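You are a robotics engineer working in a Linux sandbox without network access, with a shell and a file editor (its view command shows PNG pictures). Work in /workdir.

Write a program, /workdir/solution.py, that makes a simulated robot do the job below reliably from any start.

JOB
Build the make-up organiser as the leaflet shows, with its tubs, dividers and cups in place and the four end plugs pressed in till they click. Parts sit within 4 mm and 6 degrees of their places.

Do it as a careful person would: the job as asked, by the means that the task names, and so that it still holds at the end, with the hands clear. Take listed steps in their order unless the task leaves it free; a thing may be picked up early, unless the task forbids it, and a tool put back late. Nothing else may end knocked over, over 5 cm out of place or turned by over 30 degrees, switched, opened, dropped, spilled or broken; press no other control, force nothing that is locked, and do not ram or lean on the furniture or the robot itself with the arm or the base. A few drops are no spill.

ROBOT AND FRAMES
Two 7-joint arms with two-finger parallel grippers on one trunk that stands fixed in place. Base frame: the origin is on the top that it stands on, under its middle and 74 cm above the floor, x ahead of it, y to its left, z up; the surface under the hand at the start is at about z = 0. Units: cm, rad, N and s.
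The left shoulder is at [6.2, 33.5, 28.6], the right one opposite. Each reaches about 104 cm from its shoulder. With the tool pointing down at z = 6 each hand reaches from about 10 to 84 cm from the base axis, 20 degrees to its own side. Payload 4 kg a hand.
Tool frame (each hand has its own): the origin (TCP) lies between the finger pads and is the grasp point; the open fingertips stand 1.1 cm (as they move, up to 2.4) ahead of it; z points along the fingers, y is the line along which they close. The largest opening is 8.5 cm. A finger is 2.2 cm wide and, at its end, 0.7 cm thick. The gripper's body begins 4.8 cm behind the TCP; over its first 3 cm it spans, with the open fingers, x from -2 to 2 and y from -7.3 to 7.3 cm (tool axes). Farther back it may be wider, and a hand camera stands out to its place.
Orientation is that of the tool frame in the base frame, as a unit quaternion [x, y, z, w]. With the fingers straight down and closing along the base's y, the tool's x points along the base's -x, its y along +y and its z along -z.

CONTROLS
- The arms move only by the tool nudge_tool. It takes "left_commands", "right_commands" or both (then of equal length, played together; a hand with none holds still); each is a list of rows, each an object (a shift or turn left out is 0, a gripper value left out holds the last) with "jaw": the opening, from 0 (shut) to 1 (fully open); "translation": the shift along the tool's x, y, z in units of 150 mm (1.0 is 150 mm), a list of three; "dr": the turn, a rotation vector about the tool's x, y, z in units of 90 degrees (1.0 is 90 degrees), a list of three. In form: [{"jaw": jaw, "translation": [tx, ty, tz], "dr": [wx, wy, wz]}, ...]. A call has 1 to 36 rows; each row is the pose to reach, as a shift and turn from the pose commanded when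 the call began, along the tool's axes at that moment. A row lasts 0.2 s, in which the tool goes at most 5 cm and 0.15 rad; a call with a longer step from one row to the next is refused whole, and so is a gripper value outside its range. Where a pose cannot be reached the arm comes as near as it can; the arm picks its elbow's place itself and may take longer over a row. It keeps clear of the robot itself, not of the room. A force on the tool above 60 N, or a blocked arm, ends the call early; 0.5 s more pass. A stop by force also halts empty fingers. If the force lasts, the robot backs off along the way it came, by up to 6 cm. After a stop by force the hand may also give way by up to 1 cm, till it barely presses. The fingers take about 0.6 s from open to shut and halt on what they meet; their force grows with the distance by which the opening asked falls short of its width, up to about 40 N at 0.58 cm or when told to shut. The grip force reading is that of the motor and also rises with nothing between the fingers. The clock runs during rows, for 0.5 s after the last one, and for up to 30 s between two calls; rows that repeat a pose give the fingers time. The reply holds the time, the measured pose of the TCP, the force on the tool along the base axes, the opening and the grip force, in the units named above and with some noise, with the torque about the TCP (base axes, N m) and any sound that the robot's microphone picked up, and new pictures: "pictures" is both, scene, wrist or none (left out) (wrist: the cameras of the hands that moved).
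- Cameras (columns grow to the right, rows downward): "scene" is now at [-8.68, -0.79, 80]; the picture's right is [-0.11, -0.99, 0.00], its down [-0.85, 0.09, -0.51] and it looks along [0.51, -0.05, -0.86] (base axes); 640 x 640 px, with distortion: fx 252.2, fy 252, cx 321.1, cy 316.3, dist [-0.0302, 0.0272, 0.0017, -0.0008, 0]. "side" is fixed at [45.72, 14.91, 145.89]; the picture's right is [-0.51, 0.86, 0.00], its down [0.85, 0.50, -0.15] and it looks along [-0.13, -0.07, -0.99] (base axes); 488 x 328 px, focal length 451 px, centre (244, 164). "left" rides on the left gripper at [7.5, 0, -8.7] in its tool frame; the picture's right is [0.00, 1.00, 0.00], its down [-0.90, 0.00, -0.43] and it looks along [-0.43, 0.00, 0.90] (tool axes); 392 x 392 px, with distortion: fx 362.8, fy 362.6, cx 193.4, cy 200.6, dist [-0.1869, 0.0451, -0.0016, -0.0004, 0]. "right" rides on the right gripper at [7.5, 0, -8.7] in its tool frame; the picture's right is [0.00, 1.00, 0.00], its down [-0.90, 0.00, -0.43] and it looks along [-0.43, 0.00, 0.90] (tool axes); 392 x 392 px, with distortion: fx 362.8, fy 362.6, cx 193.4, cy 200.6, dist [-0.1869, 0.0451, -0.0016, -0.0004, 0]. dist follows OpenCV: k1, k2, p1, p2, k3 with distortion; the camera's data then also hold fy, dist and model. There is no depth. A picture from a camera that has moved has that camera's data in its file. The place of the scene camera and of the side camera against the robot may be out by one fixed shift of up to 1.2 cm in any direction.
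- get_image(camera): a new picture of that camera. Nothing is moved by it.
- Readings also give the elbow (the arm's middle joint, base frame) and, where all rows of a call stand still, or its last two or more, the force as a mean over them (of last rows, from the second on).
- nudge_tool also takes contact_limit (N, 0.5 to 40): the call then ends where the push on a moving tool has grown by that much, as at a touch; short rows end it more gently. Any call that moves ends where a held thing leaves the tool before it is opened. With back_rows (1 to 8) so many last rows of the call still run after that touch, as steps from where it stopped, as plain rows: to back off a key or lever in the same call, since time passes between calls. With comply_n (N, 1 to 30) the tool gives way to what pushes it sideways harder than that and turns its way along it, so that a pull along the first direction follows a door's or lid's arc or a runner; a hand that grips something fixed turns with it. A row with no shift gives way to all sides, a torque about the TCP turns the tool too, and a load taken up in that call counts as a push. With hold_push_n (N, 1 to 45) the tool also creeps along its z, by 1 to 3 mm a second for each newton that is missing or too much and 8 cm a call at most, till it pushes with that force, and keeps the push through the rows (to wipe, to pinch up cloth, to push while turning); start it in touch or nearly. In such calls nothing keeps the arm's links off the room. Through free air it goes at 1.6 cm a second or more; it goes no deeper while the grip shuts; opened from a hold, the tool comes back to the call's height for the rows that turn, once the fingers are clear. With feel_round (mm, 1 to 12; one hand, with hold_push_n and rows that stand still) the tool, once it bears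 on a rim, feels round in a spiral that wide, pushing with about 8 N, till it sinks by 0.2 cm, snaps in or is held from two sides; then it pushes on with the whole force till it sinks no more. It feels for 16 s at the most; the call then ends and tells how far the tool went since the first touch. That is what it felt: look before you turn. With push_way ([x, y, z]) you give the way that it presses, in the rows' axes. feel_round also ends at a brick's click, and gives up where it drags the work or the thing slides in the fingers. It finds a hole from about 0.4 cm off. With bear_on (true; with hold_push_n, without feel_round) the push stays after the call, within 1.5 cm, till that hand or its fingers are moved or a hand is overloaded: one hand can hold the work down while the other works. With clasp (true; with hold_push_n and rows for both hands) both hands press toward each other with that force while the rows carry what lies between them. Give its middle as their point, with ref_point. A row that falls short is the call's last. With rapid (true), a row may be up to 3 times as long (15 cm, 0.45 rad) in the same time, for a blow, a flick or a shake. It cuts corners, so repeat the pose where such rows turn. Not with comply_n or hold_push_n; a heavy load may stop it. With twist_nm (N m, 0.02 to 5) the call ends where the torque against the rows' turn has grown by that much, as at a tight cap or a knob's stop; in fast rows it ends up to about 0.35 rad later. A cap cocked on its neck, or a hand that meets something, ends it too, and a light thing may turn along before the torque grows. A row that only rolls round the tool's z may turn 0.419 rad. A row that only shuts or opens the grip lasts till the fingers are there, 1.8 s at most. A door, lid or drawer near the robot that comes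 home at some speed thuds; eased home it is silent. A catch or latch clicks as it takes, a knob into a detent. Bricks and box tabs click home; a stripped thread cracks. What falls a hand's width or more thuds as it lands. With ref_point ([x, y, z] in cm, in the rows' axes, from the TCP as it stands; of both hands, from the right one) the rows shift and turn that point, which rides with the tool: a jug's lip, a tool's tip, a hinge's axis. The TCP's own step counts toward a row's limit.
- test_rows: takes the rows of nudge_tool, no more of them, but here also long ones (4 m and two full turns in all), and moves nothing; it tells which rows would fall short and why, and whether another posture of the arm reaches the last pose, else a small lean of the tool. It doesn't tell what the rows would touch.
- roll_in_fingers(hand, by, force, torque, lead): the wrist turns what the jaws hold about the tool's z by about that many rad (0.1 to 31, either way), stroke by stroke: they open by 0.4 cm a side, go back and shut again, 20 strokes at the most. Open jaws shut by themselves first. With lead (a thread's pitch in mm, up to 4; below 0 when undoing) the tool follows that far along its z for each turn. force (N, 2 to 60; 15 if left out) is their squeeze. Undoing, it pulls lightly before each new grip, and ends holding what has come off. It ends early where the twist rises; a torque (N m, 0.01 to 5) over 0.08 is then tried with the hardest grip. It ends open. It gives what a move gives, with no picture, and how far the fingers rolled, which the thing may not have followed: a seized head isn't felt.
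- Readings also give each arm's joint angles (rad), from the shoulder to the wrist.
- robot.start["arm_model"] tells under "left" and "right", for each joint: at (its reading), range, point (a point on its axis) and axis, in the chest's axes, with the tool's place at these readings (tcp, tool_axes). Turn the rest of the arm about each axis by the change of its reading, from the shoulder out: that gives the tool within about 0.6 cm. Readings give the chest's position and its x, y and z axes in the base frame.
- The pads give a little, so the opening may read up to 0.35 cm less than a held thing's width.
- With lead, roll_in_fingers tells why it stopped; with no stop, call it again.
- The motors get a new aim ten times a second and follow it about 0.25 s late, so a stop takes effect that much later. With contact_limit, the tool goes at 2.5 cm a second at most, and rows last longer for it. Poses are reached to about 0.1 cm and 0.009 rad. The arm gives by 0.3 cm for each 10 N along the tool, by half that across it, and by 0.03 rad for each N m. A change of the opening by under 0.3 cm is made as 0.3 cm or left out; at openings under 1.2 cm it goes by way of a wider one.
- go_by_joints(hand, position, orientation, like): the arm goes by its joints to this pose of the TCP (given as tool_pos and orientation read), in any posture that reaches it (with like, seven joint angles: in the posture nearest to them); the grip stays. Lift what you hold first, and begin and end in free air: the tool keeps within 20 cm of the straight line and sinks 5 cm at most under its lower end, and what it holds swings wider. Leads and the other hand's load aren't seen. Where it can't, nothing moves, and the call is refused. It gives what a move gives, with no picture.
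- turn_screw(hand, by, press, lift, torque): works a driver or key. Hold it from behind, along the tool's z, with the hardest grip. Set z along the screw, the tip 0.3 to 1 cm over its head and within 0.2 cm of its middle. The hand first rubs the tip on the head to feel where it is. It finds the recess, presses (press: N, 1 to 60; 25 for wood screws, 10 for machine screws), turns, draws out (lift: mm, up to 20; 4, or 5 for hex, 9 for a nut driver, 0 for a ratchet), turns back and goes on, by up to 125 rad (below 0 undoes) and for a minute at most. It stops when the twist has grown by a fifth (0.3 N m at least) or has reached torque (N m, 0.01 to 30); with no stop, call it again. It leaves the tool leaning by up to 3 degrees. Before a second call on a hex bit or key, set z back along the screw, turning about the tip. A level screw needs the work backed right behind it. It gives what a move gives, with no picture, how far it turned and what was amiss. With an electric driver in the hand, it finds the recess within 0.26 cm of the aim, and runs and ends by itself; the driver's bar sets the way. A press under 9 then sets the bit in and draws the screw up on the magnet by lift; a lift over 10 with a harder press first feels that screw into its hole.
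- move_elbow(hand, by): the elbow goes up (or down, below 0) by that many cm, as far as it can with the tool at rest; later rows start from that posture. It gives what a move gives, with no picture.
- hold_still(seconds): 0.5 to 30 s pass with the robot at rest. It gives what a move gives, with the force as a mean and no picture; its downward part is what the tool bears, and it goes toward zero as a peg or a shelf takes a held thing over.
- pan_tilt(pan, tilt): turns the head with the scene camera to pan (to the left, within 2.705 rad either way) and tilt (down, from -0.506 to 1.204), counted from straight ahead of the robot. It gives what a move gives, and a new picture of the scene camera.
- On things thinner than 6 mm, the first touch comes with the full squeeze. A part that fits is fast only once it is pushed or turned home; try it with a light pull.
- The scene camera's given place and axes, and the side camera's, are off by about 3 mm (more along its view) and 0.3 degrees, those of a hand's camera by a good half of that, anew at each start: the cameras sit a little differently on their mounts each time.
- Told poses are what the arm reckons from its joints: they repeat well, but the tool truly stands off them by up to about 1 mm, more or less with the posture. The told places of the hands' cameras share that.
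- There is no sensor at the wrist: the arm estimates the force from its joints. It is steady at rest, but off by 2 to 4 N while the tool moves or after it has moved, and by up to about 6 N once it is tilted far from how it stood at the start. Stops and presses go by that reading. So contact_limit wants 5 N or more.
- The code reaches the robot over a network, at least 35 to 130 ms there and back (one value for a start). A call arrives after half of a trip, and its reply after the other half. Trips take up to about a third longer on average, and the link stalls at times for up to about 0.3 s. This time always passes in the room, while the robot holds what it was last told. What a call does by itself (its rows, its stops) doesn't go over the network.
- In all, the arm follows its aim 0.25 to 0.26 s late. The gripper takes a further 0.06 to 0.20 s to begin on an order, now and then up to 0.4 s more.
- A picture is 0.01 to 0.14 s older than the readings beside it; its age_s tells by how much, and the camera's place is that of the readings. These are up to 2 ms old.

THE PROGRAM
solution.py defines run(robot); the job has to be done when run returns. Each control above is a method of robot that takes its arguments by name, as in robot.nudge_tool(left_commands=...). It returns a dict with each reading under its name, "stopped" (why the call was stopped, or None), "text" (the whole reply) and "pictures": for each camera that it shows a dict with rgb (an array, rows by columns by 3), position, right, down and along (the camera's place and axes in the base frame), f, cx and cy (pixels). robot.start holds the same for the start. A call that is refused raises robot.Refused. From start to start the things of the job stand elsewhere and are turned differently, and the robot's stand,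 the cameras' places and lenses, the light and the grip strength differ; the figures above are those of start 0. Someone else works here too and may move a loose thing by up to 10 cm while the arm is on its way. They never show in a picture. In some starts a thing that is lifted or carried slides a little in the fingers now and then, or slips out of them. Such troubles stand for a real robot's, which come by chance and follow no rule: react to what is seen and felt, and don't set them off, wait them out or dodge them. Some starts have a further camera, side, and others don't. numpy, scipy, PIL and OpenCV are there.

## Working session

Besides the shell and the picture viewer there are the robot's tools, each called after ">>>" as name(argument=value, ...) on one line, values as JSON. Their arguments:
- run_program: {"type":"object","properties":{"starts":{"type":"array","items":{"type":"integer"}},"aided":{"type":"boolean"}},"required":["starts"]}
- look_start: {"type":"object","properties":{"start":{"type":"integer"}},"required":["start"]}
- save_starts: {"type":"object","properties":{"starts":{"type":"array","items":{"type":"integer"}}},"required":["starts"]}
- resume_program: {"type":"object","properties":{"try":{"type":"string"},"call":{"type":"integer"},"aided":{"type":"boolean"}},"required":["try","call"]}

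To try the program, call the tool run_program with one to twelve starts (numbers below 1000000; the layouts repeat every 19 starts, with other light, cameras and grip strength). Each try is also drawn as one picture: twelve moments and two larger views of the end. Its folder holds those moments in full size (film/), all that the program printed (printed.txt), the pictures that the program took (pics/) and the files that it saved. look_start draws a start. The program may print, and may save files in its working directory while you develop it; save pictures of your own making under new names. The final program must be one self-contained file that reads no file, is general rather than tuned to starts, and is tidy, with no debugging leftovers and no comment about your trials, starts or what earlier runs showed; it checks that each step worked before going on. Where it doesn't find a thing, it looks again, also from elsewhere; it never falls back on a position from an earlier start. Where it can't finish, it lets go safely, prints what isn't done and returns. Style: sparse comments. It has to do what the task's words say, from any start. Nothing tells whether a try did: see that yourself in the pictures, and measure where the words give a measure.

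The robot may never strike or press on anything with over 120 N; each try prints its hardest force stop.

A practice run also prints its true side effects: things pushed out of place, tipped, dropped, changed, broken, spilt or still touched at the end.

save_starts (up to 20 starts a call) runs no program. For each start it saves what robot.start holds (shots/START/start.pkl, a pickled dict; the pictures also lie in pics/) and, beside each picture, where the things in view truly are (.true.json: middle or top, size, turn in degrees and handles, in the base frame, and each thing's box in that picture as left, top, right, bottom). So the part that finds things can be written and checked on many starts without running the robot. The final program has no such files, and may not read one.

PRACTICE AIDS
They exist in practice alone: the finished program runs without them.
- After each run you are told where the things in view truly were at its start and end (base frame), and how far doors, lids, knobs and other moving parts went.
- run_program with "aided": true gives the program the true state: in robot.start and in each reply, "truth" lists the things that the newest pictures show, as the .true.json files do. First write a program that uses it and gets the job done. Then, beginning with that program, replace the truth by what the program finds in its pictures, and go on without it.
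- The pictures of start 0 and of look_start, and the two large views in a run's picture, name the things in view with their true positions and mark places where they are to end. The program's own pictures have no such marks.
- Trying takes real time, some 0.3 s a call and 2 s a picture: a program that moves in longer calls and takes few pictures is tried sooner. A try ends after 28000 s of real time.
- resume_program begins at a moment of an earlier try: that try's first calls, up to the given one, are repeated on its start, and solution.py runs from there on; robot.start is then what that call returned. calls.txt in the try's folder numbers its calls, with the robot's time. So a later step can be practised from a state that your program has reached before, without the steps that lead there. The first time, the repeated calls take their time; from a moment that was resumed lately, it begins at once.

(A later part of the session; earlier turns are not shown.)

```bash
cd /workdir && sed -n 381,730p src/e_task.py; cat mk.py; cat lg.sh ev.sh
```

```text
                        picks[way] = cost, part, group[i]
        return picks.values()

    def jobs(self, parts, seats):
        """The ways to bring one of the parts to one of the seats, easiest first: arm, part, grasp, seat, turn."""
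        options, points = [], hand_points(HOLDS[parts[0].kind][0] + PLAY)
        for arm in self.arms:
            terrain = self.terrain(arm, parts[0] if len(parts) == 1 else None)
            for (cost, part, grasp), seat in product(self.best_picks(arm, parts, points), seats):
                put, turn = self.best_put(arm, grasp, seat, terrain, points)
                options.append((cost + put + 0.3 * (distance(arm.aim, arm.home) < 1), arm, part, grasp, seat, turn))
        return [job for cost, *job in sorted(options, key=lambda option: option[0]) if cost < np.inf]

    def best_pinch(self, parts):
        """The easiest rough hold on one of the parts: arm, part, grasp, opening and the grasp once the part has turned."""
        options = []
        for arm, part in product(self.arms, [part for part in parts if part.kind in PINCHES and len(pinches(part, 0))]):
            terrain, (width, _, most, _) = self.terrain(arm, part), PINCHES[pinch_kind(part)]
            for skew, play in product(np.arange(-most, most + 1, 15) * DEG, (PLAY, PLAY / 2)):
                tools, opening = pinches(part, skew), width / np.cos(skew) + 2 * FINGER_HALF * abs(np.tan(skew)) + play
                costs = strain(tools, arm, terrain, hand_points(opening), 0.5) + 3 * abs(skew) - 2 * play
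                costs += 0.2 * np.linalg.norm(tools[:, :2, 3] - part.middle[:2], axis=1) + self.in_a_row * self.dice.random(len(tools))
                grasp, turned = inverse(part.pose) @ [tools[costs.argmin()], pinches(part, 0)[costs.argmin()]]
                options.append((costs.min(), arm, part, grasp, opening, turned))
        cost, *pinch = min(options, key=lambda option: option[0], default=[np.inf])
        return pinch if cost < np.inf else None

    def in_the_way(self, parts):
        """A small loose part without which one of these could be taken up."""
        loose = self.scene.loose
        for other in [other for other in loose if other.kind in ROUND and other not in parts]:
            if any(np.linalg.norm(other.middle - part.middle) < 14 for part in parts):
                loose.remove(other)
                freed = self.best_pinch(parts)
                loose.append(other)
                if freed:
                    return other
        return None

    def best_edgewise(self, parts):
        """The easiest hold on a lying divider by its edges: arm, part and grasp."""
        points, picks = hand_points(DIVIDER_HEIGHT + PLAY), list(product(self.arms, parts, map(edgewise, SIGNS)))
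        costs = [strain(np.array([part.pose @ grasp]), arm, self.terrain(arm, part), points, 0.6)[0]
                 + 4 * ramp(-arm.side * part.middle[1], 0, 25) + self.in_a_row * self.dice.random() for arm, part, grasp in picks]
        return picks[np.argmin(costs)] if min(costs) < np.inf else None

    def best_meeting(self, giver):
        """Where both hands reach a divider that leans toward the taker, and the end that the giver holds there."""
        choices = [(pose((x, y, z), (0, 0, (swing - 90 * giver.side) * DEG)) @ lean(np.pi / 4), end)
                   for x, y, z, swing, end in product((26, 34, 42), (-14, 0, 14), (8, 14, 20, 26), (-30, 0, 30), SIGNS)]
        cost = np.array([0.1 * T[2, 3] for T, _ in choices])
        for arm, hold in ((giver, edgewise), (self.other(giver), facewise)):
            tools = np.array([T @ hold(end) for T, end in choices])
            room = np.minimum(joint_room(tools, arm.side), joint_room(tools @ BACK_OFF, arm.side))
            cost += 5 * ramp(room, 0.5, 0) ** 2 + 100 * (self.terrain(arm).lift(tools, hand_points(OPEN))[-1] > 0)
        return choices[cost.argmin()]

    def spare_seats(self, kind, rest):
        T = resting(kind, rest)
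        radius = np.linalg.norm(apply(T, SHAPES[kind].corners)[:, :2], axis=1).max()
        headings = [0] if kind in ROUND and rest == UPRIGHT else range(0, 360, 45)
        return [Seat(kind, spot @ spin(heading * DEG) @ T) for spot in self.scene.free_spots(radius + 0.5) for heading in headings]

    def open_seats(self):
        """The empty seats of the first step that isn't done."""
        for kind, on, places, depth in STEPS:
            support = next(part for part in self.scene.built if part.kind == on)
            seats = [Seat(kind, pose(place), support, depth) for place in places]
            seats = [seat for seat in seats if not any(part.kind == kind and seat.holds(part) for part in self.scene.built)]
            if seats:
                return seats
        return []

    # ------------------------------------------------------------ handling

    def grab(self, arm, part, grasp, opening, least, most, shifts):
        """Comes by way of the shifts and shuts the fingers on a part, which has to leave a gap between least and most."""
        views = [self.look_at(arm, part.pose @ grasp, part)]
        self.locate(part, views, 0.9)
        entry = shifts[0] @ part.pose @ grasp
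        over = part.corners[:, 2].max() + 1.2 - apply(entry, hand_points(opening))[:, 2].min()
        views.append(self.travel(arm, raised(entry, max(over, 0)), opening, True))
        self.locate(part, views, 0.4)
        untouched = all(arm.feel(shift @ part.pose @ grasp, 0.45, 8) for shift in shifts)
        if not untouched and (arm.at - part.pose @ grasp)[2, 3] > 0.3:
            raise Trouble(f"the fingers met something at the {part.kind}")
        arm.jaws(0)
        if not least < arm.gap < most:
            arm.jaws(opening)
            raise Trouble(f"the fingers missed the {part.kind}")
        self.scene.forget(part)
        centred = pose((inverse(arm.at) @ part.pose @ grasp)[:3, 3] * (1, 0, 1))
        arm.load, arm.grip, arm.origin = part, centred @ inverse(grasp), part.pose

    def lift_off(self, arm):
        """Lifts the held part out of its stand, and draws it away from anything tall that it nearly touches."""
        arm.move(raised(arm.aim, 2.2), step=0.8)
        steps = [pose((x, y, 0)) @ arm.aim for x, y in product((0, 1.4, -1.4), repeat=2)]
        lift = np.maximum(self.terrain(arm).lift(steps, arm.points()), 0)
        best = (np.array([9, 3, 1, 0]) @ lift).argmin()
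        if best and lift[1, 0] > 4:
            arm.move(steps[best], step=0.6)

    def pick(self, arm, part, grasp, width):
        self.grab(arm, part, grasp, width + PLAY, width - 0.3, width + 0.2, way_in(part, width == DIVIDER_HEIGHT))
        self.lift_off(arm)

    def align(self, arm, seat, turn):
        """Brings the part just over its seat, by what the camera sees of both; returns the tool's pose when seated."""
        for _ in range(3):
            hover = raised(seat.pose @ turn @ inverse(arm.grip), seat.depth + 1.2)
            far = distance(arm.aim, hover) > 3
            view = self.travel(arm, hover, look=True) if far else arm.move(hover, look=True, step=0.6)
            if not self.check_grip(arm, view) and seat.support:
                raise Trouble(f"the {seat.kind} sits askew in the fingers")
            if seat.support and "shelf" not in seat.kind:
                held = [(arm.load.shape, view.tool @ arm.grip)]
                self.scene.measure_stack([view], seat.support, 0.25 if seat.kind == "tub" else 0.6, cover=held)
            target = seat.pose @ turn @ inverse(arm.grip)
            if np.hypot(*(target - hover)[:2, 3]) < 0.35:
                break
        return target

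    def lower(self, arm, target, depth):
        entry = raised(target, min(depth + 0.4, arm.aim[2, 3] - target[2, 3]))
        arm.follow(between(arm.aim, entry, 0.25) + between(entry, raised(target, -0.5), 0.2), contact_limit=10 if depth else 5)

    def tuck(self, arm, seat, turn):
        tools = [arm.aim] + [T @ turn @ inverse(arm.grip) for T in corner_first(seat)]
        arm.follow([T for A, B in zip(tools, tools[1:]) for T in between(A, B, 0.22, 0.04)], contact_limit=10)

    def insert(self, arm, seat, turn):
        """Lowers the held part till it sits; where it stays on an edge, looks anew and then feels round."""
        for attempt in range(4):
            target = self.align(arm, seat, turn)
            if seat.kind == "tub":
                self.tuck(arm, seat, turn)
            else:
                self.lower(arm, target, seat.depth)
            for feel in ({}, {"feel_round": 3})[:1 + (attempt > 0 and seat.kind != "tub")]:
                arm.push(14 if feel else 10, **feel)
                self.note("pushed", (arm.at - target)[:3, 3])
                short = arm.at[2, 3] - target[2, 3]
                if short < max(0.25, seat.depth - 0.55):
                    return
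            if 0.25 < short - seat.depth < 1:  # higher than any edge: it has slid down in the fingers
                arm.grip = inverse(arm.at) @ raised(arm.at @ arm.grip, seat.depth - short)
            arm.rise(1.4)
        raise Trouble(f"the {seat.kind} doesn't go into its place")

    def let_go(self, arm):
        part, arm.load = arm.load, None
        arm.jaws(arm.gap + PLAY)
        over = part.corners[:, 2].max() + 0.8 - apply(arm.aim, arm.points())[:, 2].min()
        arm.rise(np.clip(over, 1, 6) + 0.5)

    def lay_down(self, arm, seat, turn):
        self.lower(arm, self.align(arm, seat, turn), 1.6 * len(holder(seat.kind, seat.pose)) * (seat.kind == "divider"))
        arm.load.pose = settled(seat.kind, seat.pose)
        self.scene.loose.append(arm.load)
        self.let_go(arm)

    def inspect(self, arm, seat, part):
        """Checks that a part is seen to sit in its seat, in doubt from several sides."""
        views = [self.look_at(arm, arm.aim, part)]
        for more in (0, 3):
            views += self.look_round(part, more)
            self.scene.measure_stack(views, part if part.kind in FLOORS else seat.support, 0.6)
            seen = self.measure_seated(seat, views)
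            self.note("seated", apply(inverse(seat.pose), seen.middle) - part.shape.middle, round(seen.score, 2))
            if seat.holds(seen):
                return
        self.scene.built.remove(part)
        raise Trouble(f"the {part.kind} doesn't sit in its place")

    def press(self, plug):
        """Presses a plug with the shut fingers, ever harder, till it clicks or is flush."""
        top = apply(plug.pose, (0, 0, 2.5))
        tools = np.array([pointing(top, heading * DEG, tilt) @ pose((-0.9 * np.sign(tilt), 0, -fingertip(0)))
                          for tilt in TILTS for heading in ALL_ROUND])
        costs = np.array([strain(pose((0, 0, 0.5)) @ tools, arm, self.terrain(arm, plug), hand_points(0))
                          + [4 * T[2, 0] ** 2 + 0.1 * angle_between(arm.aim, T) for T in tools]
                          + 2 * (distance(arm.aim, plug.pose) > 20) for arm in self.arms])
        which, best = np.unravel_index(costs.argmin(), costs.shape)
        arm, tool = self.arms[which], tools[best]
        self.travel(arm, raised(tool, 2.2), 0)
        arm.clicked = False
        arm.feel(raised(tool, -0.5), 0.25, 6)
        for force in (22, 34, 45):
            if not arm.clicked:
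                arm.push(force)
        if not arm.clicked:
            arm.follow(between(arm.aim, raised(arm.aim, -0.25), 0.05))
        self.note("pressed", (arm.at - tool)[:3, 3], arm.clicked)
        plug.clicked = arm.clicked or abs(arm.at[2, 3] - tool[2, 3]) < 0.2
        arm.rise(3.5)
        if not plug.clicked:
            self.scene.built.remove(plug)
            raise Trouble("the plug doesn't click")

    def seat_part(self, arm, seat, turn):
        part, arm.clicked = arm.load, False
        self.insert(arm, seat, turn)
        part.pose, part.clicked = seat.pose, arm.clicked
        self.scene.built.append(part)
        self.let_go(arm)
        self.inspect(arm, seat, part)

    def fit_part(self, arm, part, grasp, seat, turn):
        hides_seat = part.kind == "tub" or part.kind in FLOORS or not -0.6 < (seat.pose @ turn @ grasp)[2, 0] < 0.1
        if hides_seat and distance(part.pose, seat.pose) > 10:
            self.check_stack(self.look_at(arm, seat.pose @ turn @ grasp, seat.support), seat.support, 0.8)
        self.pick(arm, part, grasp, HOLDS[part.kind][0])
        self.seat_part(arm, seat, turn)

    def hand_over(self, giver):
        """Passes a divider from a hold by its edges to the other hand's hold by its faces; returns that arm."""
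        taker, width = self.other(giver), HOLDS["divider"][0]
        place, end = self.best_meeting(giver)
        deeper = apply(inverse(edgewise(end)) - giver.grip, giver.load.shape.middle)[2]
        self.travel(giver, place @ edgewise(end) @ pose((0, 0, deeper)))
        self.reach(taker, place @ facewise(end) @ BACK_OFF, width + 2)
        taker.move(place @ facewise(end) @ pose((0, 0, -3)), step=1.5)
        taker.feel(place @ facewise(end), 0.45, 8)
        taker.jaws(0)
        if abs(taker.gap - width) < 0.2:
            taker.load, taker.grip, taker.origin, giver.load = giver.load, inverse(facewise(end)), giver.origin, None
        idle = giver if taker.load else taker
        idle.jaws(idle.gap + 2)
        idle.move(idle.aim @ BACK_OFF, step=1.5)
        self.park(idle)
        if not taker.load:
            raise Trouble("the divider wasn't passed over")
        return taker

    def pull_out(self, pinch, useful):
        """Takes up a hemmed-in or tipped part by a rough hold; returns the arm, a roomy spot and the part's turn there."""
        arm, part, grasp, opening, turned = pinch
        spots = self.spare_seats(part.kind, nearest_rest(part))
        if not spots:
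            raise Trouble(f"there is no room to lay the {part.kind} down")
        self.grab(arm, part, grasp, opening, PINCHES[pinch_kind(part)][0] / 2, opening, way_in(part, True))
        arm.grip = inverse(turned)
        self.lift_off(arm)
        return arm, *self.easiest_seat(arm, spots, useful)

    def rearrange(self, parts, seats):
        """Lays a part that can't go straight to its seat so that it can, or else where there is more room."""
        def useful(spot):
            laid = [Part(kind, settled(kind, spot.pose))]
            return self.jobs(laid, seats) or kind == "divider" and self.best_edgewise(laid)

        kind, self.in_a_row = parts[0].kind, self.in_a_row + 0.5
        if self.in_a_row > MOST_IN_A_ROW:
            raise Trouble(f"no {kind} can be brought to its place")
        rests = (UPRIGHT, ON_SIDE, TOPPLING, ON_HEAD) if kind in ROUND else (UPRIGHT,) * (kind != "divider")
        jobs = [job for rest in rests for job in self.jobs(parts, self.spare_seats(kind, rest))[:8]]
        if jobs:
            arm, part, grasp, spot, turn = next((job for job in jobs if useful(job[3])), jobs[0])
            self.pick(arm, part, grasp, HOLDS[kind][0])
        elif pinch := self.best_pinch(parts):
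            arm, spot, turn = self.pull_out(pinch, useful)
        elif other := self.in_the_way(parts):
            return self.rearrange([other], [])
        else:
            raise Trouble(f"no {kind} can be taken up")
        part = arm.load
        self.lay_down(arm, spot, turn)
        views = self.look_round(part, 3)
        if views:
            self.scene.forget(part)
            self.scene.discover(views, close_to=part)

    def advance(self, seats):
        """Fills one of the seats, or brings a part nearer to that."""
        kind = seats[0].kind
        parts = [part for part in self.scene.loose if part.kind == kind]
        if not parts:
            raise Trouble(f"no {kind} is to be found")
        jobs = self.jobs(parts, seats)
        lying = not jobs and kind == "divider" and self.best_edgewise(parts)
        if jobs:
            self.fit_part(*jobs[0])
        elif lying:
            self.pick(*lying, DIVIDER_HEIGHT)
            arm = self.hand_over(lying[0])
            self.seat_part(arm, *self.easiest_seat(arm, seats))
        else:
            return self.rearrange(parts, seats)
        self.in_a_row = 0

    def put_away(self, arm):
        """Sets down what the hand holds: where it came from, in an empty rack or on a free spot."""
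        kind, scene = arm.load.kind, self.scene
        seats = [Seat(kind, arm.origin)]
        if kind == "divider":
            seats += [Seat(kind, T) for T in scene.racks if all(distance(T, part.pose) > 1 for part in scene.loose)]
        if kind in ROUND:
            seats = self.spare_seats(kind, UPRIGHT) + self.spare_seats(kind, ON_SIDE) or seats
        self.lay_down(arm, *self.easiest_seat(arm, seats))

    def recover(self):
        """Empties the hands and takes them home."""
        for arm in sorted(self.arms, key=lambda arm: -distance(arm.aim, arm.home)):
            try:
                if arm.load:
                    self.put_away(arm)
                self.park(arm)
            except Trouble:
                self.wake([arm])
                if arm.load:
                    raise

    def attempt(self, *steps):
        """Runs the steps; tells whether that went without trouble."""
        try:
            for step in steps:
                step()
            return True
        except (Trouble, self.robot.Refused) as trouble:
            print(f"Trouble: {trouble}.")
            self.troubles, self.in_a_row = self.troubles + 1, self.in_a_row + 1
            return False

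    def work(self):
        """Goes through the leaflet's remaining steps."""
        while True:
            for plug in [part for part in self.scene.built if part.kind == "plug" and not part.clicked]:
                self.press(plug)
            seats = self.open_seats()
            if not seats:
                return
            self.advance(seats)

    def build(self):
        self.attempt(lambda: self.wake(self.arms))
        while self.troubles < MOST_TROUBLES and self.in_a_row < MOST_IN_A_ROW:
            if self.attempt(self.recover, self.survey, self.work):
                break
        any(self.attempt(self.recover) for _ in range(3))


def run(robot):
    builder = Builder(robot)
    builder.build()
    done = [part.kind for part in builder.scene.built if part.kind != "plug" or part.clicked]
    todo = [f"{count - done.count(kind)} x {kind}" for kind, count in STOCK.items() if done.count(kind) < count]
    print("Not done: " + ", ".join(todo) if todo else "The organiser is built.")
"""mk.py [final] | [RUN CALL [experiment.py]]"""
import sys,glob,base64
src=''.join(open(f).read() for f in sorted(glob.glob('/workdir/src/*.py')))
if sys.argv[1:]!=['final']:
    res=None; extra=''
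    if sys.argv[1:]==['chaos']: sys.argv[1:]=[]; extra=open('/workdir/chaos.py').read()
    if sys.argv[1:]: res=(int(sys.argv[2]),base64.b64encode(open('/workdir/runs/%s/state%03d.bin'%(sys.argv[1],int(sys.argv[2])),'rb').read()).decode())
    src+=open('/workdir/devtail.py').read()+'\nRESUME = %r\n'%(res,)
    if sys.argv[3:]: src+=open(sys.argv[3]).read()
    src+=extra
compile(src,'solution.py','exec')
open('/workdir/solution.py','w').write(src)
#!/bin/bash
# lg.sh RUN from to  (by call numbers)
awk -v a=$2 -v b=$3 '/^  #/{n=substr($1,2)+0} n>=a&&n<=b' /workdir/runs/$1/log.txt | sed -E 's/\{"(left|right) joints allow[^}]*\}//; s/, "(left|right) joints allow[^]]*\]//; s/the force on the tool changed by as much as was asked[^"]*/touch/; s/stopped in row/row/; s/ nudge//; s/,? ?.hardest press of base[^}]*//; s/\{\}//; s/.contact_limit.: /lim/; s/.stopped.: //; s/ \((left|right) hand\)//; s/\b0\./\./g; s/ +/ /g; s/\[ /[/g' | cut -c1-${4:-200}
#!/bin/bash
# events only
./lg.sh $1 ${2:-0} ${3:-9999} ${4:-190} | grep -E '^(!!|==| job| found| locate|.*stopped|.*left the)|seated \[|pushed|REFUSED'
```

>>> run_program(starts=[30,31,32,33,34,35,37,38,39,40,41,42], aided=true)

```text
start 30: the program ran to its end; ended at 1326 s after 424 calls; force stops 0; side effects: none; picture: runs/031_start30/film.png
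truly, at the start (base frame, cm): rack base middle [28.5, -1.4, 1.3], turned 145.0 degrees; grooved shelf middle [43.3, 37.3, 2.0], turned -85.0 degrees; ringed shelf middle [46.4, -38.1, 2.0], turned 170.0 degrees; rack post middle [19.1, 31.0, 4.8], turned -85.0 degrees; rack post middle [18.6, 35.8, 4.8], turned -85.0 degrees; rack post middle [24.6, 31.5, 4.8], turned -85.0 degrees; rack post middle [24.2, 36.3, 4.8], turned -85.0 degrees; little tub middle [20.8, 42.6, 2.5], turned -85.0 degrees; brush cup middle [39.2, 20.8, 3.5], turned -115.0 degrees; shelf divider middle [22.4, 25.5, 2.6], turned -85.0 degrees; rack post middle [22.0, -33.3, 4.8], turned -90.0 degrees; rack post middle [22.0, -38.1, 4.8], turned -90.0 degrees; rack post middle [27.6, -33.3, 4.8], turned -90.0 degrees; rack post middle [27.6, -38.1, 4.8], turned -90.0 degrees; little tub middle [24.8, -44.7, 2.5], turned -90.0 degrees; brush cup middle [42.3, -21.3, 3.5], turned -90.0 degrees
truly, at the end (base frame, cm): rack base middle [28.4, -1.4, 1.3], turned 145.0 degrees; grooved shelf middle [28.5, -1.5, 9.6], turned -35.0 degrees; ringed shelf middle [28.5, -1.5, 18.5], turned 145.0 degrees; rack post middle [33.4, -11.5, 13.9], turned -19.0 degrees; rack post middle [39.5, -2.8, 13.9], turned -57.0 degrees; rack post middle [17.4, -0.1, 5.1], turned -78.0 degrees; rack post middle [39.5, -2.8, 5.1], turned 123.0 degrees; little tub middle [31.7, -3.9, 2.8], turned 144.0 degrees; brush cup middle [31.9, -3.9, 21.6], turned 119.0 degrees; shelf divider middle [31.3, -3.4, 11.8], turned -35.0 degrees; rack post middle [23.6, 8.5, 13.9], turned -161.0 degrees; rack post middle [17.4, -0.1, 13.9], turned -73.0 degrees; rack post middle [23.5, 8.6, 5.1], turned -173.0 degrees; rack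 post middle [33.3, -11.5, 5.1], turned -131.0 degrees; little tub middle [24.9, 0.8, 3.1], turned -36.0 degrees; brush cup middle [25.1, 1.0, 21.6], turned 135.0 degrees
#74 Trouble: the tub doesn't sit in its place.
#132 Trouble: the tub doesn't sit in its place.
#424 The organiser is built.
#424 calls 424 real 1621 s

start 31: the program ran to its end; ended at 1205 s after 401 calls; force stops 0; side effects: none; picture: runs/031_start31/film.png
truly, at the start (base frame, cm): rack base middle [30.2, 4.8, 1.3], turned -177.0 degrees; grooved shelf middle [44.6, 47.1, 2.0], turned 167.0 degrees; ringed shelf middle [42.5, -34.5, 2.0], turned 59.0 degrees; rack post middle [21.7, 35.0, 4.8], turned -89.0 degrees; rack post middle [21.6, 39.8, 4.8], turned -89.0 degrees; rack post middle [27.3, 35.1, 4.8], turned -89.0 degrees; rack post middle [27.2, 39.9, 4.8], turned -89.0 degrees; little tub middle [24.3, 46.5, 2.5], turned -89.0 degrees; brush cup middle [39.2, 25.8, 3.5], turned 90.0 degrees; shelf divider middle [24.6, 29.3, 2.6], turned -89.0 degrees; rack post middle [20.4, -25.0, 4.8], turned -93.0 degrees; rack post middle [20.1, -29.8, 4.8], turned -93.0 degrees; rack post middle [26.0, -25.3, 4.8], turned -93.0 degrees; rack post middle [25.7, -30.1, 4.8], turned -93.0 degrees; little tub middle [22.5, -36.5, 2.5], turned -93.0 degrees; brush cup middle [39.1, -15.1, 3.5], turned 16.0 degrees
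truly, at the end (base frame, cm): rack base middle [30.1, 4.8, 1.3], turned -177.0 degrees; grooved shelf middle [30.2, 4.8, 9.6], turned 3.0 degrees; ringed shelf middle [30.2, 4.8, 18.5], turned 3.0 degrees; rack post middle [20.1, 9.6, 13.9], turned -101.0 degrees; rack post middle [40.2, 0.0, 13.9], turned 62.0 degrees; rack post middle [20.6, -1.0, 5.1], turned -75.0 degrees; rack post middle [39.7, 10.6, 13.9], turned 172.0 degrees; little tub middle [26.1, 4.7, 2.8], turned -177.0 degrees; brush cup middle [34.4, 5.0, 21.6], turned -114.0 degrees; shelf divider middle [33.6, 4.9, 11.8], turned -177.0 degrees; rack post middle [20.1, 9.6, 5.1], turned -164.0 degrees; rack post middle [39.7, 10.6, 5.1], turned 168.0 degrees; little tub middle [34.1, 5.1, 2.8], turned 3.0 degrees; brush cup middle [26.0, 4.6, 21.6], turned 46.0 degrees; shelf divider middle [26.8, 4.6, 11.8], turned 3.0 degrees; end plug middle [20.7, -1.0, 20.2], turned 56.0 degrees
#265 Trouble: the part slipped out of the fingers.
#401 The organiser is built.
#401 calls 401 real 1458 s

start 32: the program ran to its end; ended at 1110 s after 379 calls; force stops 0; side effects: none; picture: runs/031_start32/film.png
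truly, at the start (base frame, cm): rack base middle [44.3, 7.8, 1.3], turned -83.0 degrees; grooved shelf middle [52.1, 40.4, 2.0], turned -93.0 degrees; ringed shelf middle [45.9, -38.4, 2.0], turned -2.0 degrees; rack post middle [28.2, 37.3, 4.8], turned -90.0 degrees; rack post middle [28.2, 42.1, 4.8], turned -90.0 degrees; rack post middle [33.8, 37.3, 4.8], turned -90.0 degrees; rack post middle [33.8, 42.1, 4.8], turned -90.0 degrees; little tub middle [31.0, 48.7, 2.5], turned -90.0 degrees; brush cup middle [48.5, 25.3, 3.5], turned -90.0 degrees; shelf divider middle [31.0, 31.5, 2.6], turned -90.0 degrees; rack post middle [25.9, -24.3, 4.8], turned -98.0 degrees; rack post middle [25.3, -29.0, 4.8], turned -98.0 degrees; rack post middle [31.5, -25.0, 4.8], turned -98.0 degrees; rack post middle [30.8, -29.8, 4.8], turned -98.0 degrees; little tub middle [27.2, -35.9, 2.5], turned -98.0 degrees; brush cup middle [44.6, -15.1, 3.5], turned 73.0 degrees
truly, at the end (base frame, cm): rack base middle [44.2, 7.7, 1.3], turned -82.0 degrees; grooved shelf middle [44.2, 7.6, 9.6], turned -82.0 degrees; ringed shelf middle [44.3, 7.6, 18.5], turned -82.0 degrees; rack post middle [50.8, -1.4, 13.9], turned 125.0 degrees; rack post middle [40.3, -2.8, 13.9], turned -152.0 degrees; rack post middle [48.2, 18.1, 5.1], turned -163.0 degrees; rack post middle [40.3, -2.8, 5.1], turned 150.0 degrees; little tub middle [43.7, 11.7, 2.8], turned -82.0 degrees; brush cup middle [43.8, 11.8, 21.6], turned -84.0 degrees; shelf divider middle [44.7, 4.3, 11.8], turned -82.0 degrees; rack post middle [50.8, -1.4, 5.1], turned -39.0 degrees; rack post middle [48.2, 18.1, 13.9], turned 43.0 degrees; rack post middle [37.7, 16.7, 5.1], turned 174.0 degrees; rack post middle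 [37.7, 16.6, 13.9], turned -144.0 degrees; little tub middle [44.6, 3.6, 2.8], turned -82.0 degrees; brush cup middle [44.9, 3.4, 21.6], turned -163.0 degrees
#379 The organiser is built.
#379 calls 379 real 1432 s

start 33: the program ran to its end; ended at 1726 s after 528 calls; force stops 0; side effects: none; picture: runs/031_start33/film.png
truly, at the start (base frame, cm): rack base middle [43.5, 5.5, 1.3], turned -90.0 degrees; grooved shelf middle [50.8, 41.5, 2.0], turned -179.0 degrees; ringed shelf middle [53.4, -29.4, 2.0], turned -9.0 degrees; rack post middle [28.2, 37.3, 4.8], turned -90.0 degrees; rack post middle [28.2, 42.1, 4.8], turned -90.0 degrees; rack post middle [33.8, 37.3, 4.8], turned -90.0 degrees; rack post middle [33.8, 42.1, 4.8], turned -90.0 degrees; little tub middle [31.0, 48.7, 2.5], turned -90.0 degrees; brush cup middle [43.6, 26.4, 3.5], turned -17.0 degrees; shelf divider middle [31.0, 31.5, 2.6], turned -90.0 degrees; rack post middle [26.8, -24.4, 4.8], turned -95.0 degrees; rack post middle [26.4, -29.1, 4.8], turned -95.0 degrees; rack post middle [32.4, -24.8, 4.8], turned -95.0 degrees; rack post middle [32.0, -29.6, 4.8], turned -95.0 degrees; little tub middle [28.6, -35.9, 2.5], turned -95.0 degrees; brush cup middle [47.7, -16.6, 3.5], turned 169.0 degrees
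truly, at the end (base frame, cm): rack base middle [43.4, 5.5, 1.3], turned -90.0 degrees; grooved shelf middle [43.4, 5.5, 9.6], turned -90.0 degrees; ringed shelf middle [43.5, 5.5, 18.5], turned 90.0 degrees; rack post middle [48.8, -4.3, 13.9], turned -46.0 degrees; rack post middle [38.2, -4.3, 13.9], turned -140.0 degrees; rack post middle [38.2, -4.3, 5.1], turned 79.0 degrees; rack post middle [48.8, -4.3, 5.1], turned 75.0 degrees; little tub middle [43.4, 1.4, 2.8], turned -90.0 degrees; brush cup middle [43.6, 26.4, 3.5], turned -17.0 degrees; shelf divider middle [43.5, 2.1, 11.8], turned -90.0 degrees; rack post middle [48.6, 15.3, 5.1], turned 18.0 degrees; rack post middle [48.7, 15.3, 13.9], turned 50.0 degrees; rack post middle [38.0, 15.3, 5.1], turned 151.0 degrees; rack post middle [38.1, 15.3, 13.9], turned -176.0 degrees; little tub middle [43.3, 9.6, 2.8], turned 90.0 degrees; brush cup middle [47.7, -16.6, 3.5], turned 169.0 degrees
#359 Trouble: the plug isn't where it was.
#392 Trouble: the plug isn't where it was.
#426 Trouble: the plug isn't where it was.
#459 Trouble: the plug isn't where it was.
#493 Trouble: the plug isn't where it was.
#526 Trouble: the plug isn't where it was.
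#528 Not done: 2 x cup, 1 x plug
#528 calls 528 real 1883 s

start 34: the program ran to its end; ended at 1593 s after 486 calls; force stops 0; side effects: none; picture: runs/031_start34/film.png
truly, at the start (base frame, cm): rack base middle [32.7, 6.5, 1.3], turned -90.0 degrees; grooved shelf middle [40.7, 46.5, 2.2], turned -90.0 degrees; ringed shelf middle [43.3, -30.1, 2.0], turned -73.0 degrees; rack post middle [23.2, 42.3, 4.8], turned -90.0 degrees; rack post middle [23.2, 47.1, 4.8], turned -90.0 degrees; rack post middle [28.8, 42.3, 4.8], turned -90.0 degrees; rack post middle [28.8, 47.1, 4.8], turned -90.0 degrees; little tub middle [26.0, 53.7, 2.5], turned -90.0 degrees; brush cup middle [44.4, 23.6, 3.0], turned -67.0 degrees; shelf divider middle [26.0, 36.5, 2.6], turned -90.0 degrees; rack post middle [21.8, -22.6, 4.8], turned -93.0 degrees; rack post middle [21.6, -27.4, 4.8], turned -93.0 degrees; rack post middle [27.4, -22.8, 4.8], turned -93.0 degrees; rack post middle [27.2, -27.6, 4.8], turned -93.0 degrees; little tub middle [24.0, -34.1, 2.5], turned -93.0 degrees; brush cup middle [42.6, -11.5, 3.5], turned -93.0 degrees
truly, at the end (base frame, cm): rack base middle [32.7, 6.3, 1.3], turned -90.0 degrees; grooved shelf middle [32.7, 6.2, 9.6], turned 90.0 degrees; ringed shelf middle [32.8, 6.2, 18.5], turned -90.0 degrees; rack post middle [27.5, -3.6, 13.9], turned -121.0 degrees; rack post middle [38.0, 16.1, 13.9], turned 152.0 degrees; rack post middle [38.1, -3.5, 5.1], turned -125.0 degrees; rack post middle [27.4, 16.0, 13.9], turned 150.0 degrees; little tub middle [32.7, 10.3, 2.8], turned -90.0 degrees; brush cup middle [32.9, 2.0, 21.6], turned -64.0 degrees; shelf divider middle [32.8, 2.8, 11.8], turned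 -90.0 degrees; rack post middle [38.0, 16.1, 5.1], turned 166.0 degrees; rack post middle [38.1, -3.5, 13.9], turned -132.0 degrees; rack post middle [27.4, 16.0, 5.1], turned -168.0 degrees; rack post middle [27.5, -3.6, 5.1], turned -114.0 degrees; little tub middle [32.6, 2.2, 2.8], turned -90.0 degrees; brush cup middle [32.7, 10.5, 21.6], turned -104.0 degrees
#140 Trouble: the grooved shelf isn't where it was.
#310 Trouble: the part slipped out of the fingers.
#375 Trouble: the part slipped out of the fingers.
#406 Trouble: the right arm was held up: stopped in row 16 (right hand): the arm was blocked (upper arm on something outside); the commanded pose is now the measured one.
#486 The organiser is built.
#486 calls 486 real 1857 s

start 35: the program ran to its end; ended at 512 s after 143 calls; force stops 0; side effects: none; picture: runs/031_start35/film.png
truly, at the start (base frame, cm): rack base middle [38.0, -4.3, 1.3], turned 45.0 degrees; grooved shelf middle [47.2, 32.5, 2.0], turned -160.0 degrees; ringed shelf middle [52.9, -43.2, 2.0], turned 173.0 degrees; rack post middle [24.8, 27.1, 4.8], turned -91.0 degrees; rack post middle [24.9, 31.9, 4.8], turned -91.0 degrees; rack post middle [30.4, 27.0, 4.8], turned -91.0 degrees; rack post middle [30.5, 31.8, 4.8], turned -91.0 degrees; little tub middle [27.8, 38.4, 2.5], turned -91.0 degrees; brush cup middle [46.5, 14.5, 3.5], turned -136.0 degrees; shelf divider middle [27.6, 21.2, 2.6], turned -91.0 degrees; rack post middle [28.2, -36.3, 4.8], turned -90.0 degrees; rack post middle [28.2, -41.1, 4.8], turned -90.0 degrees; rack post middle [33.8, -36.3, 4.8], turned -90.0 degrees; rack post middle [33.8, -41.1, 4.8], turned -90.0 degrees; little tub middle [31.0, -47.7, 2.5], turned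 -90.0 degrees; brush cup middle [44.2, -26.2, 3.5], turned 130.0 degrees
truly, at the end (base frame, cm): rack base middle [38.1, -4.2, 1.3], turned 44.0 degrees; grooved shelf middle [47.2, 32.5, 2.0], turned -160.0 degrees; ringed shelf middle [52.9, -43.2, 2.0], turned 173.0 degrees; rack post middle [24.8, 27.1, 4.8], turned -91.0 degrees; rack post middle [24.9, 31.9, 4.8], turned -91.0 degrees; rack post middle [30.4, 27.0, 4.8], turned -91.0 degrees; rack post middle [30.5, 31.8, 4.8], turned -91.0 degrees; little tub middle [35.2, -7.1, 2.8], turned -136.0 degrees; brush cup middle [46.5, 14.5, 3.5], turned -136.0 degrees; shelf divider middle [27.6, 21.2, 2.6], turned -91.0 degrees; rack post middle [28.2, -36.3, 4.8], turned -90.0 degrees; rack post middle [28.2, -41.1, 4.8], turned -90.0 degrees; rack post middle [33.8, -36.3, 4.8], turned -90.0 degrees; rack post middle [33.8, -41.1, 4.8], turned -90.0 degrees; little tub middle [31.0, -47.7, 2.5], turned -90.0 degrees; brush cup middle [44.2, -26.2, 3.5], turned 130.0 degrees
#86 Trouble: no tub can be taken up.
#103 Trouble: no tub can be taken up.
#122 Trouble: no tub can be taken up.
#141 Trouble: no tub can be taken up.
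#143 Not done: 1 x ringed shelf, 1 x grooved shelf, 1 x tub, 2 x cup, 2 x divider, 8 x post, 4 x plug
#143 calls 143 real 708 s

start 37: the program ran to its end; ended at 1323 s after 436 calls; force stops 0; side effects: none; picture: runs/031_start37/film.png
truly, at the start (base frame, cm): rack base middle [31.9, 6.4, 1.3], turned 153.0 degrees; grooved shelf middle [40.7, 41.5, 2.2], turned -90.0 degrees; ringed shelf middle [47.3, -33.3, 2.0], turned 61.0 degrees; rack post middle [23.2, 37.3, 4.8], turned -90.0 degrees; rack post middle [23.2, 42.1, 4.8], turned -90.0 degrees; rack post middle [28.8, 37.3, 4.8], turned -90.0 degrees; rack post middle [28.8, 42.1, 4.8], turned -90.0 degrees; little tub middle [26.0, 48.7, 2.5], turned -90.0 degrees; brush cup middle [43.5, 25.3, 3.5], turned -90.0 degrees; shelf divider middle [26.0, 31.5, 2.6], turned -90.0 degrees; rack post middle [20.5, -26.8, 4.8], turned -91.0 degrees; rack post middle [20.4, -31.6, 4.8], turned -91.0 degrees; rack post middle [26.1, -26.9, 4.8], turned -91.0 degrees; rack post middle [26.0, -31.7, 4.8], turned -91.0 degrees; little tub middle [25.3, -38.7, 2.5], turned -89.0 degrees; brush cup middle [41.1, -15.2, 3.5], turned -91.0 degrees
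truly, at the end (base frame, cm): rack base middle [31.9, 6.5, 1.3], turned 152.0 degrees; grooved shelf middle [31.9, 6.5, 9.6], turned 152.0 degrees; ringed shelf middle [31.9, 6.5, 18.5], turned 152.0 degrees; rack post middle [25.7, 15.8, 13.9], turned 158.0 degrees; rack post middle [20.8, 6.4, 13.9], turned 163.0 degrees; rack post middle [38.1, -2.7, 5.1], turned 89.0 degrees; rack post middle [43.0, 6.6, 5.1], turned 114.0 degrees; little tub middle [35.4, 4.5, 2.8], turned 152.0 degrees; brush cup middle [28.2, 8.4, 21.6], turned 113.0 degrees; shelf divider middle [34.9, 4.9, 11.8], turned 152.0 degrees; rack post middle [38.1, -2.8, 13.9], turned 147.0 degrees; rack post middle [43.1, 6.6, 13.9], turned 176.0 degrees; rack post middle [20.7, 6.4, 5.1], turned -128.0 degrees; rack post middle [25.7, 15.8, 5.1], turned -140.0 degrees; little tub middle [28.3, 8.3, 2.8], turned -28.0 degrees; brush cup middle [35.7, 4.5, 21.6], turned -8.0 degrees
#116 Trouble: the tub doesn't sit in its place.
#436 The organiser is built.
#436 calls 436 real 1585 s

start 38: the program ran to its end; ended at 1187 s after 409 calls; force stops 0; side effects: none; picture: runs/031_start38/film.png
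truly, at the start (base frame, cm): rack base middle [31.6, -8.3, 1.3], turned 10.0 degrees; grooved shelf middle [51.6, 29.5, 2.0], turned -8.0 degrees; ringed shelf middle [45.4, -40.7, 2.2], turned -94.0 degrees; rack post middle [27.5, 22.1, 4.8], turned -90.0 degrees; rack post middle [27.5, 26.9, 4.8], turned -90.0 degrees; rack post middle [33.1, 22.2, 4.8], turned -90.0 degrees; rack post middle [33.1, 27.0, 4.8], turned -90.0 degrees; little tub middle [30.2, 33.6, 2.5], turned -90.0 degrees; brush cup middle [47.9, 10.3, 3.5], turned -90.0 degrees; shelf divider middle [30.3, 16.4, 2.6], turned -90.0 degrees; rack post middle [27.3, -35.2, 4.8], turned -93.0 degrees; rack post middle [27.0, -40.0, 4.8], turned -93.0 degrees; rack post middle [32.9, -35.5, 4.8], turned -93.0 degrees; rack post middle [32.6, -40.3, 4.8], turned -93.0 degrees; little tub middle [29.4, -46.8, 2.5], turned -94.0 degrees; brush cup middle [48.3, -24.5, 3.5], turned -94.0 degrees
truly, at the end (base frame, cm): rack base middle [32.0, -8.0, 1.3], turned 10.0 degrees; grooved shelf middle [32.1, -8.0, 9.6], turned -170.0 degrees; ringed shelf middle [32.1, -8.0, 18.5], turned -170.0 degrees; rack post middle [21.4, -4.5, 5.1], turned -43.0 degrees; rack post middle [42.7, -11.5, 13.9], turned 101.0 degrees; rack post middle [42.6, -11.5, 5.1], turned 128.0 degrees; rack post middle [23.3, -15.0, 5.1], turned -88.0 degrees; little tub middle [35.9, -7.4, 3.1], turned -170.0 degrees; brush cup middle [27.9, -8.8, 21.6], turned -170.0 degrees; shelf divider middle [35.4, -7.5, 11.8], turned -170.0 degrees; rack post middle [23.4, -15.0, 13.9], turned -91.0 degrees; rack post middle [21.5, -4.5, 13.9], turned -57.0 degrees; rack post middle [40.7, -1.1, 5.1], turned 163.0 degrees; rack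 post middle [40.8, -1.0, 13.9], turned 29.0 degrees; little tub middle [28.0, -8.7, 2.8], turned -169.0 degrees; brush cup middle [36.3, -7.3, 21.6], turned 130.0 degrees
#83 Trouble: the tub doesn't sit in its place.
#409 The organiser is built.
#409 calls 409 real 1464 s

start 39: the program ran to its end; ended at 451 s after 132 calls; force stops 0; side effects: none; picture: runs/031_start39/film.png
truly, at the start (base frame, cm): rack base middle [40.4, 9.2, 1.3], turned -84.0 degrees; grooved shelf middle [40.7, 46.5, 2.2], turned -90.0 degrees; ringed shelf middle [40.7, -25.5, 2.2], turned -90.0 degrees; rack post middle [23.2, 42.3, 4.8], turned -90.0 degrees; rack post middle [23.2, 47.1, 4.8], turned -90.0 degrees; rack post middle [28.8, 42.3, 4.8], turned -90.0 degrees; rack post middle [28.8, 47.1, 4.8], turned -90.0 degrees; little tub middle [26.0, 53.7, 2.5], turned -90.0 degrees; brush cup middle [45.2, 29.4, 3.5], turned 177.0 degrees; shelf divider middle [26.0, 36.5, 2.6], turned -90.0 degrees; rack post middle [23.2, -21.3, 4.8], turned -90.0 degrees; rack post middle [23.2, -26.1, 4.8], turned -90.0 degrees; rack post middle [28.8, -21.3, 4.8], turned -90.0 degrees; rack post middle [28.8, -26.1, 4.8], turned -90.0 degrees; little tub middle [26.0, -32.7, 2.5], turned -90.0 degrees; brush cup middle [43.5, -9.3, 3.5], turned -90.0 degrees
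truly, at the end (base frame, cm): rack base middle [40.3, 9.0, 1.3], turned -84.0 degrees; grooved shelf middle [40.7, 46.5, 2.2], turned -90.0 degrees; ringed shelf middle [40.7, -25.5, 2.2], turned -90.0 degrees; rack post middle [23.2, 42.3, 4.8], turned -90.0 degrees; rack post middle [23.2, 47.1, 4.8], turned -90.0 degrees; rack post middle [28.8, 42.3, 4.8], turned -90.0 degrees; rack post middle [28.8, 47.1, 4.8], turned -90.0 degrees; little tub middle [26.0, 53.7, 2.5], turned -90.0 degrees; brush cup middle [45.2, 29.4, 3.5], turned 177.0 degrees; shelf divider middle [26.0, 36.5, 2.6], turned -90.0 degrees; rack post middle [23.2, -21.3, 4.8], turned -90.0 degrees; rack post middle [23.2, -26.1, 4.8], turned -90.0 degrees; rack post middle [28.8, -21.3, 4.8], turned -90.0 degrees; rack post middle [28.8, -26.1, 4.8], turned -90.0 degrees; little tub middle [39.8, 13.1, 2.8], turned 96.0 degrees; brush cup middle [43.5, -9.3, 3.5], turned -90.0 degrees
#73 Trouble: no tub can be taken up.
#92 Trouble: no tub can be taken up.
#111 Trouble: no tub can be taken up.
#130 Trouble: no tub can be taken up.
#132 Not done: 1 x ringed shelf, 1 x grooved shelf, 1 x tub, 2 x cup, 2 x divider, 8 x post, 4 x plug
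#132 calls 132 real 640 s

start 40: the program ran to its end; ended at 1143 s after 374 calls; force stops 0; side effects: none; picture: runs/031_start40/film.png
truly, at the start (base frame, cm): rack base middle [29.7, 9.1, 1.3], turned 32.0 degrees; grooved shelf middle [42.3, 55.1, 2.0], turned 171.0 degrees; ringed shelf middle [44.0, -29.3, 2.0], turned 41.0 degrees; rack post middle [20.0, 42.6, 4.8], turned -91.0 degrees; rack post middle [20.0, 47.4, 4.8], turned -91.0 degrees; rack post middle [25.6, 42.6, 4.8], turned -91.0 degrees; rack post middle [25.6, 47.4, 4.8], turned -91.0 degrees; little tub middle [22.9, 54.0, 2.5], turned -91.0 degrees; brush cup middle [41.8, 30.2, 3.5], turned 120.0 degrees; shelf divider middle [22.7, 36.8, 2.6], turned -91.0 degrees; rack post middle [18.9, -21.0, 4.8], turned -91.0 degrees; rack post middle [18.8, -25.8, 4.8], turned -91.0 degrees; rack post middle [24.5, -21.1, 4.8], turned -91.0 degrees; rack post middle [24.4, -25.9, 4.8], turned -91.0 degrees; little tub middle [21.5, -32.5, 2.5], turned -91.0 degrees; brush cup middle [40.7, -12.0, 3.5], turned 77.0 degrees
truly, at the end (base frame, cm): rack base middle [29.5, 9.2, 1.3], turned 32.0 degrees; grooved shelf middle [29.6, 9.2, 9.6], turned 32.0 degrees; ringed shelf middle [29.6, 9.2, 18.5], turned 32.0 degrees; rack post middle [18.5, 8.6, 13.9], turned -176.0 degrees; rack post middle [40.7, 9.9, 13.9], turned -46.0 degrees; rack post middle [40.7, 9.9, 5.1], turned 93.0 degrees; rack post middle [35.2, 18.9, 13.9], turned 129.0 degrees; little tub middle [33.0, 11.4, 2.8], turned -148.0 degrees; brush cup middle [33.2, 11.4, 21.6], turned 5.0 degrees; shelf divider middle [26.7, 7.4, 11.8], turned -148.0 degrees; rack post middle [18.4, 8.6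, 5.1], turned -164.0 degrees; rack post middle [24.1, -0.4, 13.9], turned -159.0 degrees; rack post middle [35.1, 18.9, 5.1], turned 164.0 degrees; rack post middle [24.0, -0.4, 5.1], turned -121.0 degrees; little tub middle [26.1, 7.1, 2.8], turned -148.0 degrees; brush cup middle [26.0, 7.0, 21.6], turned 40.0 degrees
#143 Trouble: the part slipped out of the fingers.
#374 The organiser is built.
#374 calls 374 real 1480 s

start 41: the program ran to its end; ended at 1057 s after 352 calls; force stops 0; side effects: none; picture: runs/031_start41/film.png
truly, at the start (base frame, cm): rack base middle [34.4, 4.9, 1.3], turned 4.0 degrees; grooved shelf middle [40.7, 36.5, 2.2], turned -90.0 degrees; ringed shelf middle [45.9, -33.7, 2.0], turned -3.0 degrees; rack post middle [23.2, 32.3, 4.8], turned -90.0 degrees; rack post middle [23.2, 37.1, 4.8], turned -90.0 degrees; rack post middle [28.8, 32.3, 4.8], turned -90.0 degrees; rack post middle [28.8, 37.1, 4.8], turned -90.0 degrees; little tub middle [26.0, 43.7, 2.5], turned -90.0 degrees; brush cup middle [44.3, 19.5, 3.5], turned 77.0 degrees; shelf divider middle [26.0, 26.5, 2.6], turned -90.0 degrees; rack post middle [21.7, -29.0, 4.8], turned -90.0 degrees; rack post middle [21.7, -33.8, 4.8], turned -90.0 degrees; rack post middle [27.3, -28.9, 4.8], turned -90.0 degrees; rack post middle [27.3, -33.7, 4.8], turned -90.0 degrees; little tub middle [24.5, -40.4, 2.5], turned -90.0 degrees; brush cup middle [41.9, -16.9, 3.5], turned -90.0 degrees
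truly, at the end (base frame, cm): rack base middle [34.4, 5.0, 1.3], turned 4.0 degrees; grooved shelf middle [34.5, 5.0, 9.6], turned -176.0 degrees; ringed shelf middle [34.5, 5.0, 18.5], turned 4.0 degrees; rack post middle [44.6, 0.4, 13.9], turned -27.0 degrees; rack post middle [43.9, 10.9, 13.9], turned -93.0 degrees; rack post middle [43.9, 10.9, 5.1], turned 38.0 degrees; rack post middle [44.6, 0.4, 5.1], turned 120.0 degrees; little tub middle [38.5, 5.4, 2.8], turned -176.0 degrees; brush cup middle [38.7, 5.2, 21.6], turned -76.0 degrees; shelf divider middle [37.9, 5.1, 11.8], turned -176.0 degrees; rack post middle [24.4, 9.7, 13.9], turned -176.0 degrees; rack post middle [25.1, -0.9, 13.9], turned -125.0 degrees; rack post middle [24.3, 9.7, 5.1], turned -111.0 degrees; rack post middle [25.0, -0.9, 5.1], turned -116.0 degrees; little tub middle [30.4, 4.9, 2.8], turned 4.0 degrees; brush cup middle [30.4, 4.7, 21.6], turned -49.0 degrees
#352 The organiser is built.
#352 calls 352 real 1396 s

start 42: the program ran to its end; ended at 1057 s after 361 calls; force stops 0; side effects: none; picture: runs/031_start42/film.png
truly, at the start (base frame, cm): rack base middle [34.2, -2.4, 1.3], turned 177.0 degrees; grooved shelf middle [39.0, 34.4, 2.2], turned -90.0 degrees; ringed shelf middle [44.2, -37.3, 2.0], turned 14.0 degrees; rack post middle [21.5, 30.3, 4.8], turned -90.0 degrees; rack post middle [21.5, 35.1, 4.8], turned -90.0 degrees; rack post middle [27.1, 30.3, 4.8], turned -90.0 degrees; rack post middle [27.1, 35.1, 4.8], turned -90.0 degrees; little tub middle [24.4, 41.7, 2.5], turned -90.0 degrees; brush cup middle [41.7, 18.2, 3.5], turned -90.0 degrees; shelf divider middle [24.3, 24.5, 2.6], turned -90.0 degrees; rack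 post middle [21.6, -31.9, 4.8], turned -88.0 degrees; rack post middle [21.8, -36.7, 4.8], turned -88.0 degrees; rack post middle [27.2, -31.7, 4.8], turned -88.0 degrees; rack post middle [27.4, -36.5, 4.8], turned -88.0 degrees; little tub middle [24.8, -43.2, 2.5], turned -88.0 degrees; brush cup middle [40.7, -18.3, 3.5], turned -167.0 degrees
truly, at the end (base frame, cm): rack base middle [34.3, -2.6, 1.3], turned 177.0 degrees; grooved shelf middle [34.3, -2.6, 9.6], turned 177.0 degrees; ringed shelf middle [34.3, -2.6, 18.5], turned 177.0 degrees; rack post middle [44.4, 2.1, 13.9], turned 117.0 degrees; rack post middle [43.8, -8.5, 13.9], turned -51.0 degrees; rack post middle [43.7, -8.5, 5.1], turned 139.0 degrees; rack post middle [44.4, 2.1, 5.1], turned 108.0 degrees; little tub middle [30.2, -2.4, 2.8], turned 177.0 degrees; brush cup middle [38.6, -2.8, 21.6], turned -122.0 degrees; shelf divider middle [30.9, -2.4, 11.8], turned 177.0 degrees; rack post middle [24.9, 3.3, 13.9], turned -119.0 degrees; rack post middle [24.2, -7.3, 13.9], turned -74.0 degrees; rack post middle [24.2, -7.3, 5.1], turned -94.0 degrees; rack post middle [24.8, 3.3, 5.1], turned -64.0 degrees; little tub middle [38.3, -2.9, 2.8], turned -3.0 degrees; brush cup middle [30.1, -2.3, 21.6], turned -162.0 degrees
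#361 The organiser is built.
#361 calls 361 real 1390 s
```

```bash
cd /workdir && ./lg.sh 031_start39 0 75 170 | grep -v '^ #' | head -80; ./lg.sh 031_start35 0 90 170 | grep -v '^ #' | head -80
```

```text
== recover after call 6
 found v8-22 on None: 17 DOUBT plu76[35.2 24.9 1.2] plu74[21.4 30.6 1.7] plu72[16.9 -9.1 1.3] plu66[36.9 -6.8 1.8] MISSING ['plug']
 found v26-31 on None: plu87[35. 24.9 1.3] DOUBT MISSING ['plug']
 found v34-38 on None: plu84[21.3 30.6 1.8] DOUBT MISSING ['plug']
 found v43-48 on None: plu87[16.8 -9.1 1.3] DOUBT MISSING ['plug']
 found v51-56 on None: plu82[36.8 -6.8 1.8] DOUBT MISSING []
== tub after call 56
 fit0 measure_stack v[57] d [-.18 -. -. ] r [-. . -.] s .76 at [40.35 9.13 -. ]
 job right tub78[26.1 -32.7 2.5] tilt 25 in part 25 open 1.6 pick
 locate [-.09 .06 -.02] [25.96 -32.67 .5 ] .85
 locate [.02 . .02] [25.98 -32.67 .53] .83
 fit1 check_grip v[67] d [.01 .05 .01] r [.6 .3 .2] s .61 at [39.92 13.1 2.56]
 grip [.61 .53 .02 -.02 .23] [-.05 .02 .02]
 fit2 measure_stack v[67] d [-.05 .01 . ] r [-. . -.4] s .55 at [40.3 9.14 . ]
 pushed [-.22 -.14 . ]
 fit3 measure_stack v[73] d [-.1 -.17 -. ] r [-. . 1.] s .73 at [40.2 8.97 -. ]
 fit4 measure_seated v[73] d [.04 .02 .12] r [.3 -.8 -.1] s .74 at [39.84 13.07 .92]
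 seated [.02 -.05 .12] .74
== tub after call 73
!! Trouble: no tub can be taken up.
== recover after call 73
== recover after call 6
 found v8-22 on None: 16 DOUBT plu77[35.6 14.7 1.7] plu75[30.8 16.8 1.8] plu74[30. -24.3 1.8] plu71[36. -23.6 1.8] MISSING ['grooved shelf', 'plug']
 found v26-33 on None: plu82[35.5 14.8 1.7] DOUBT MISSING ['grooved shelf', 'plug']
 found v36-43 on None: plu78[30.8 16.8 1.8] DOUBT MISSING ['grooved shelf', 'plug']
 found v47-52 on None: plu75[30. -24.3 1.8] DOUBT MISSING ['grooved shelf', 'plug']
 found v53-60 on None: plu84[36. -23.5 1.8] DOUBT MISSING ['grooved shelf']
 found v66-71 on None: gro67[47.3 32.4 1.9] DOUBT MISSING []
== tub after call 71
 fit0 measure_stack v[74] d [-.01 .02 -.01] r [-. -. .] s .84 at [38.07 -4.4 -.01]
 job left tub74[27.9 38.5 2.5] tilt 25 in part 25 open 1.6 pick
 locate [-.1 -.05 -.02] [27.84 38.41 .46] .84
 locate [-. .02 -. ] [27.84 38.42 .46] .81
 fit1 check_grip v[81] d [-.03 -.05 .03] r [-.7 .1 -.5] s .72 at [35.24 -7.23 2.55]
 grip [.72 .45 .15 .22 .3 ] [.03 .01 .02]
 fit2 measure_stack v[81] d [-.04 .01 -. ] r [-. -. .1] s .74 at [38.04 -4.39 -. ]
 pushed [.07 .21 -.05]
 fit3 measure_stack v[86] d [.1 .09 -. ] r [-. -. -.2] s .75 at [38.14 -4.3 -. ]
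 fit4 measure_seated v[86] d [.02 -.04 -.02] r [.3 .3 -.1] s .86 at [35.25 -7.22 .78]
 seated [-.02 -.05 -.02] .86
== tub after call 86
!! Trouble: no tub can be taken up.
== recover after call 86
```

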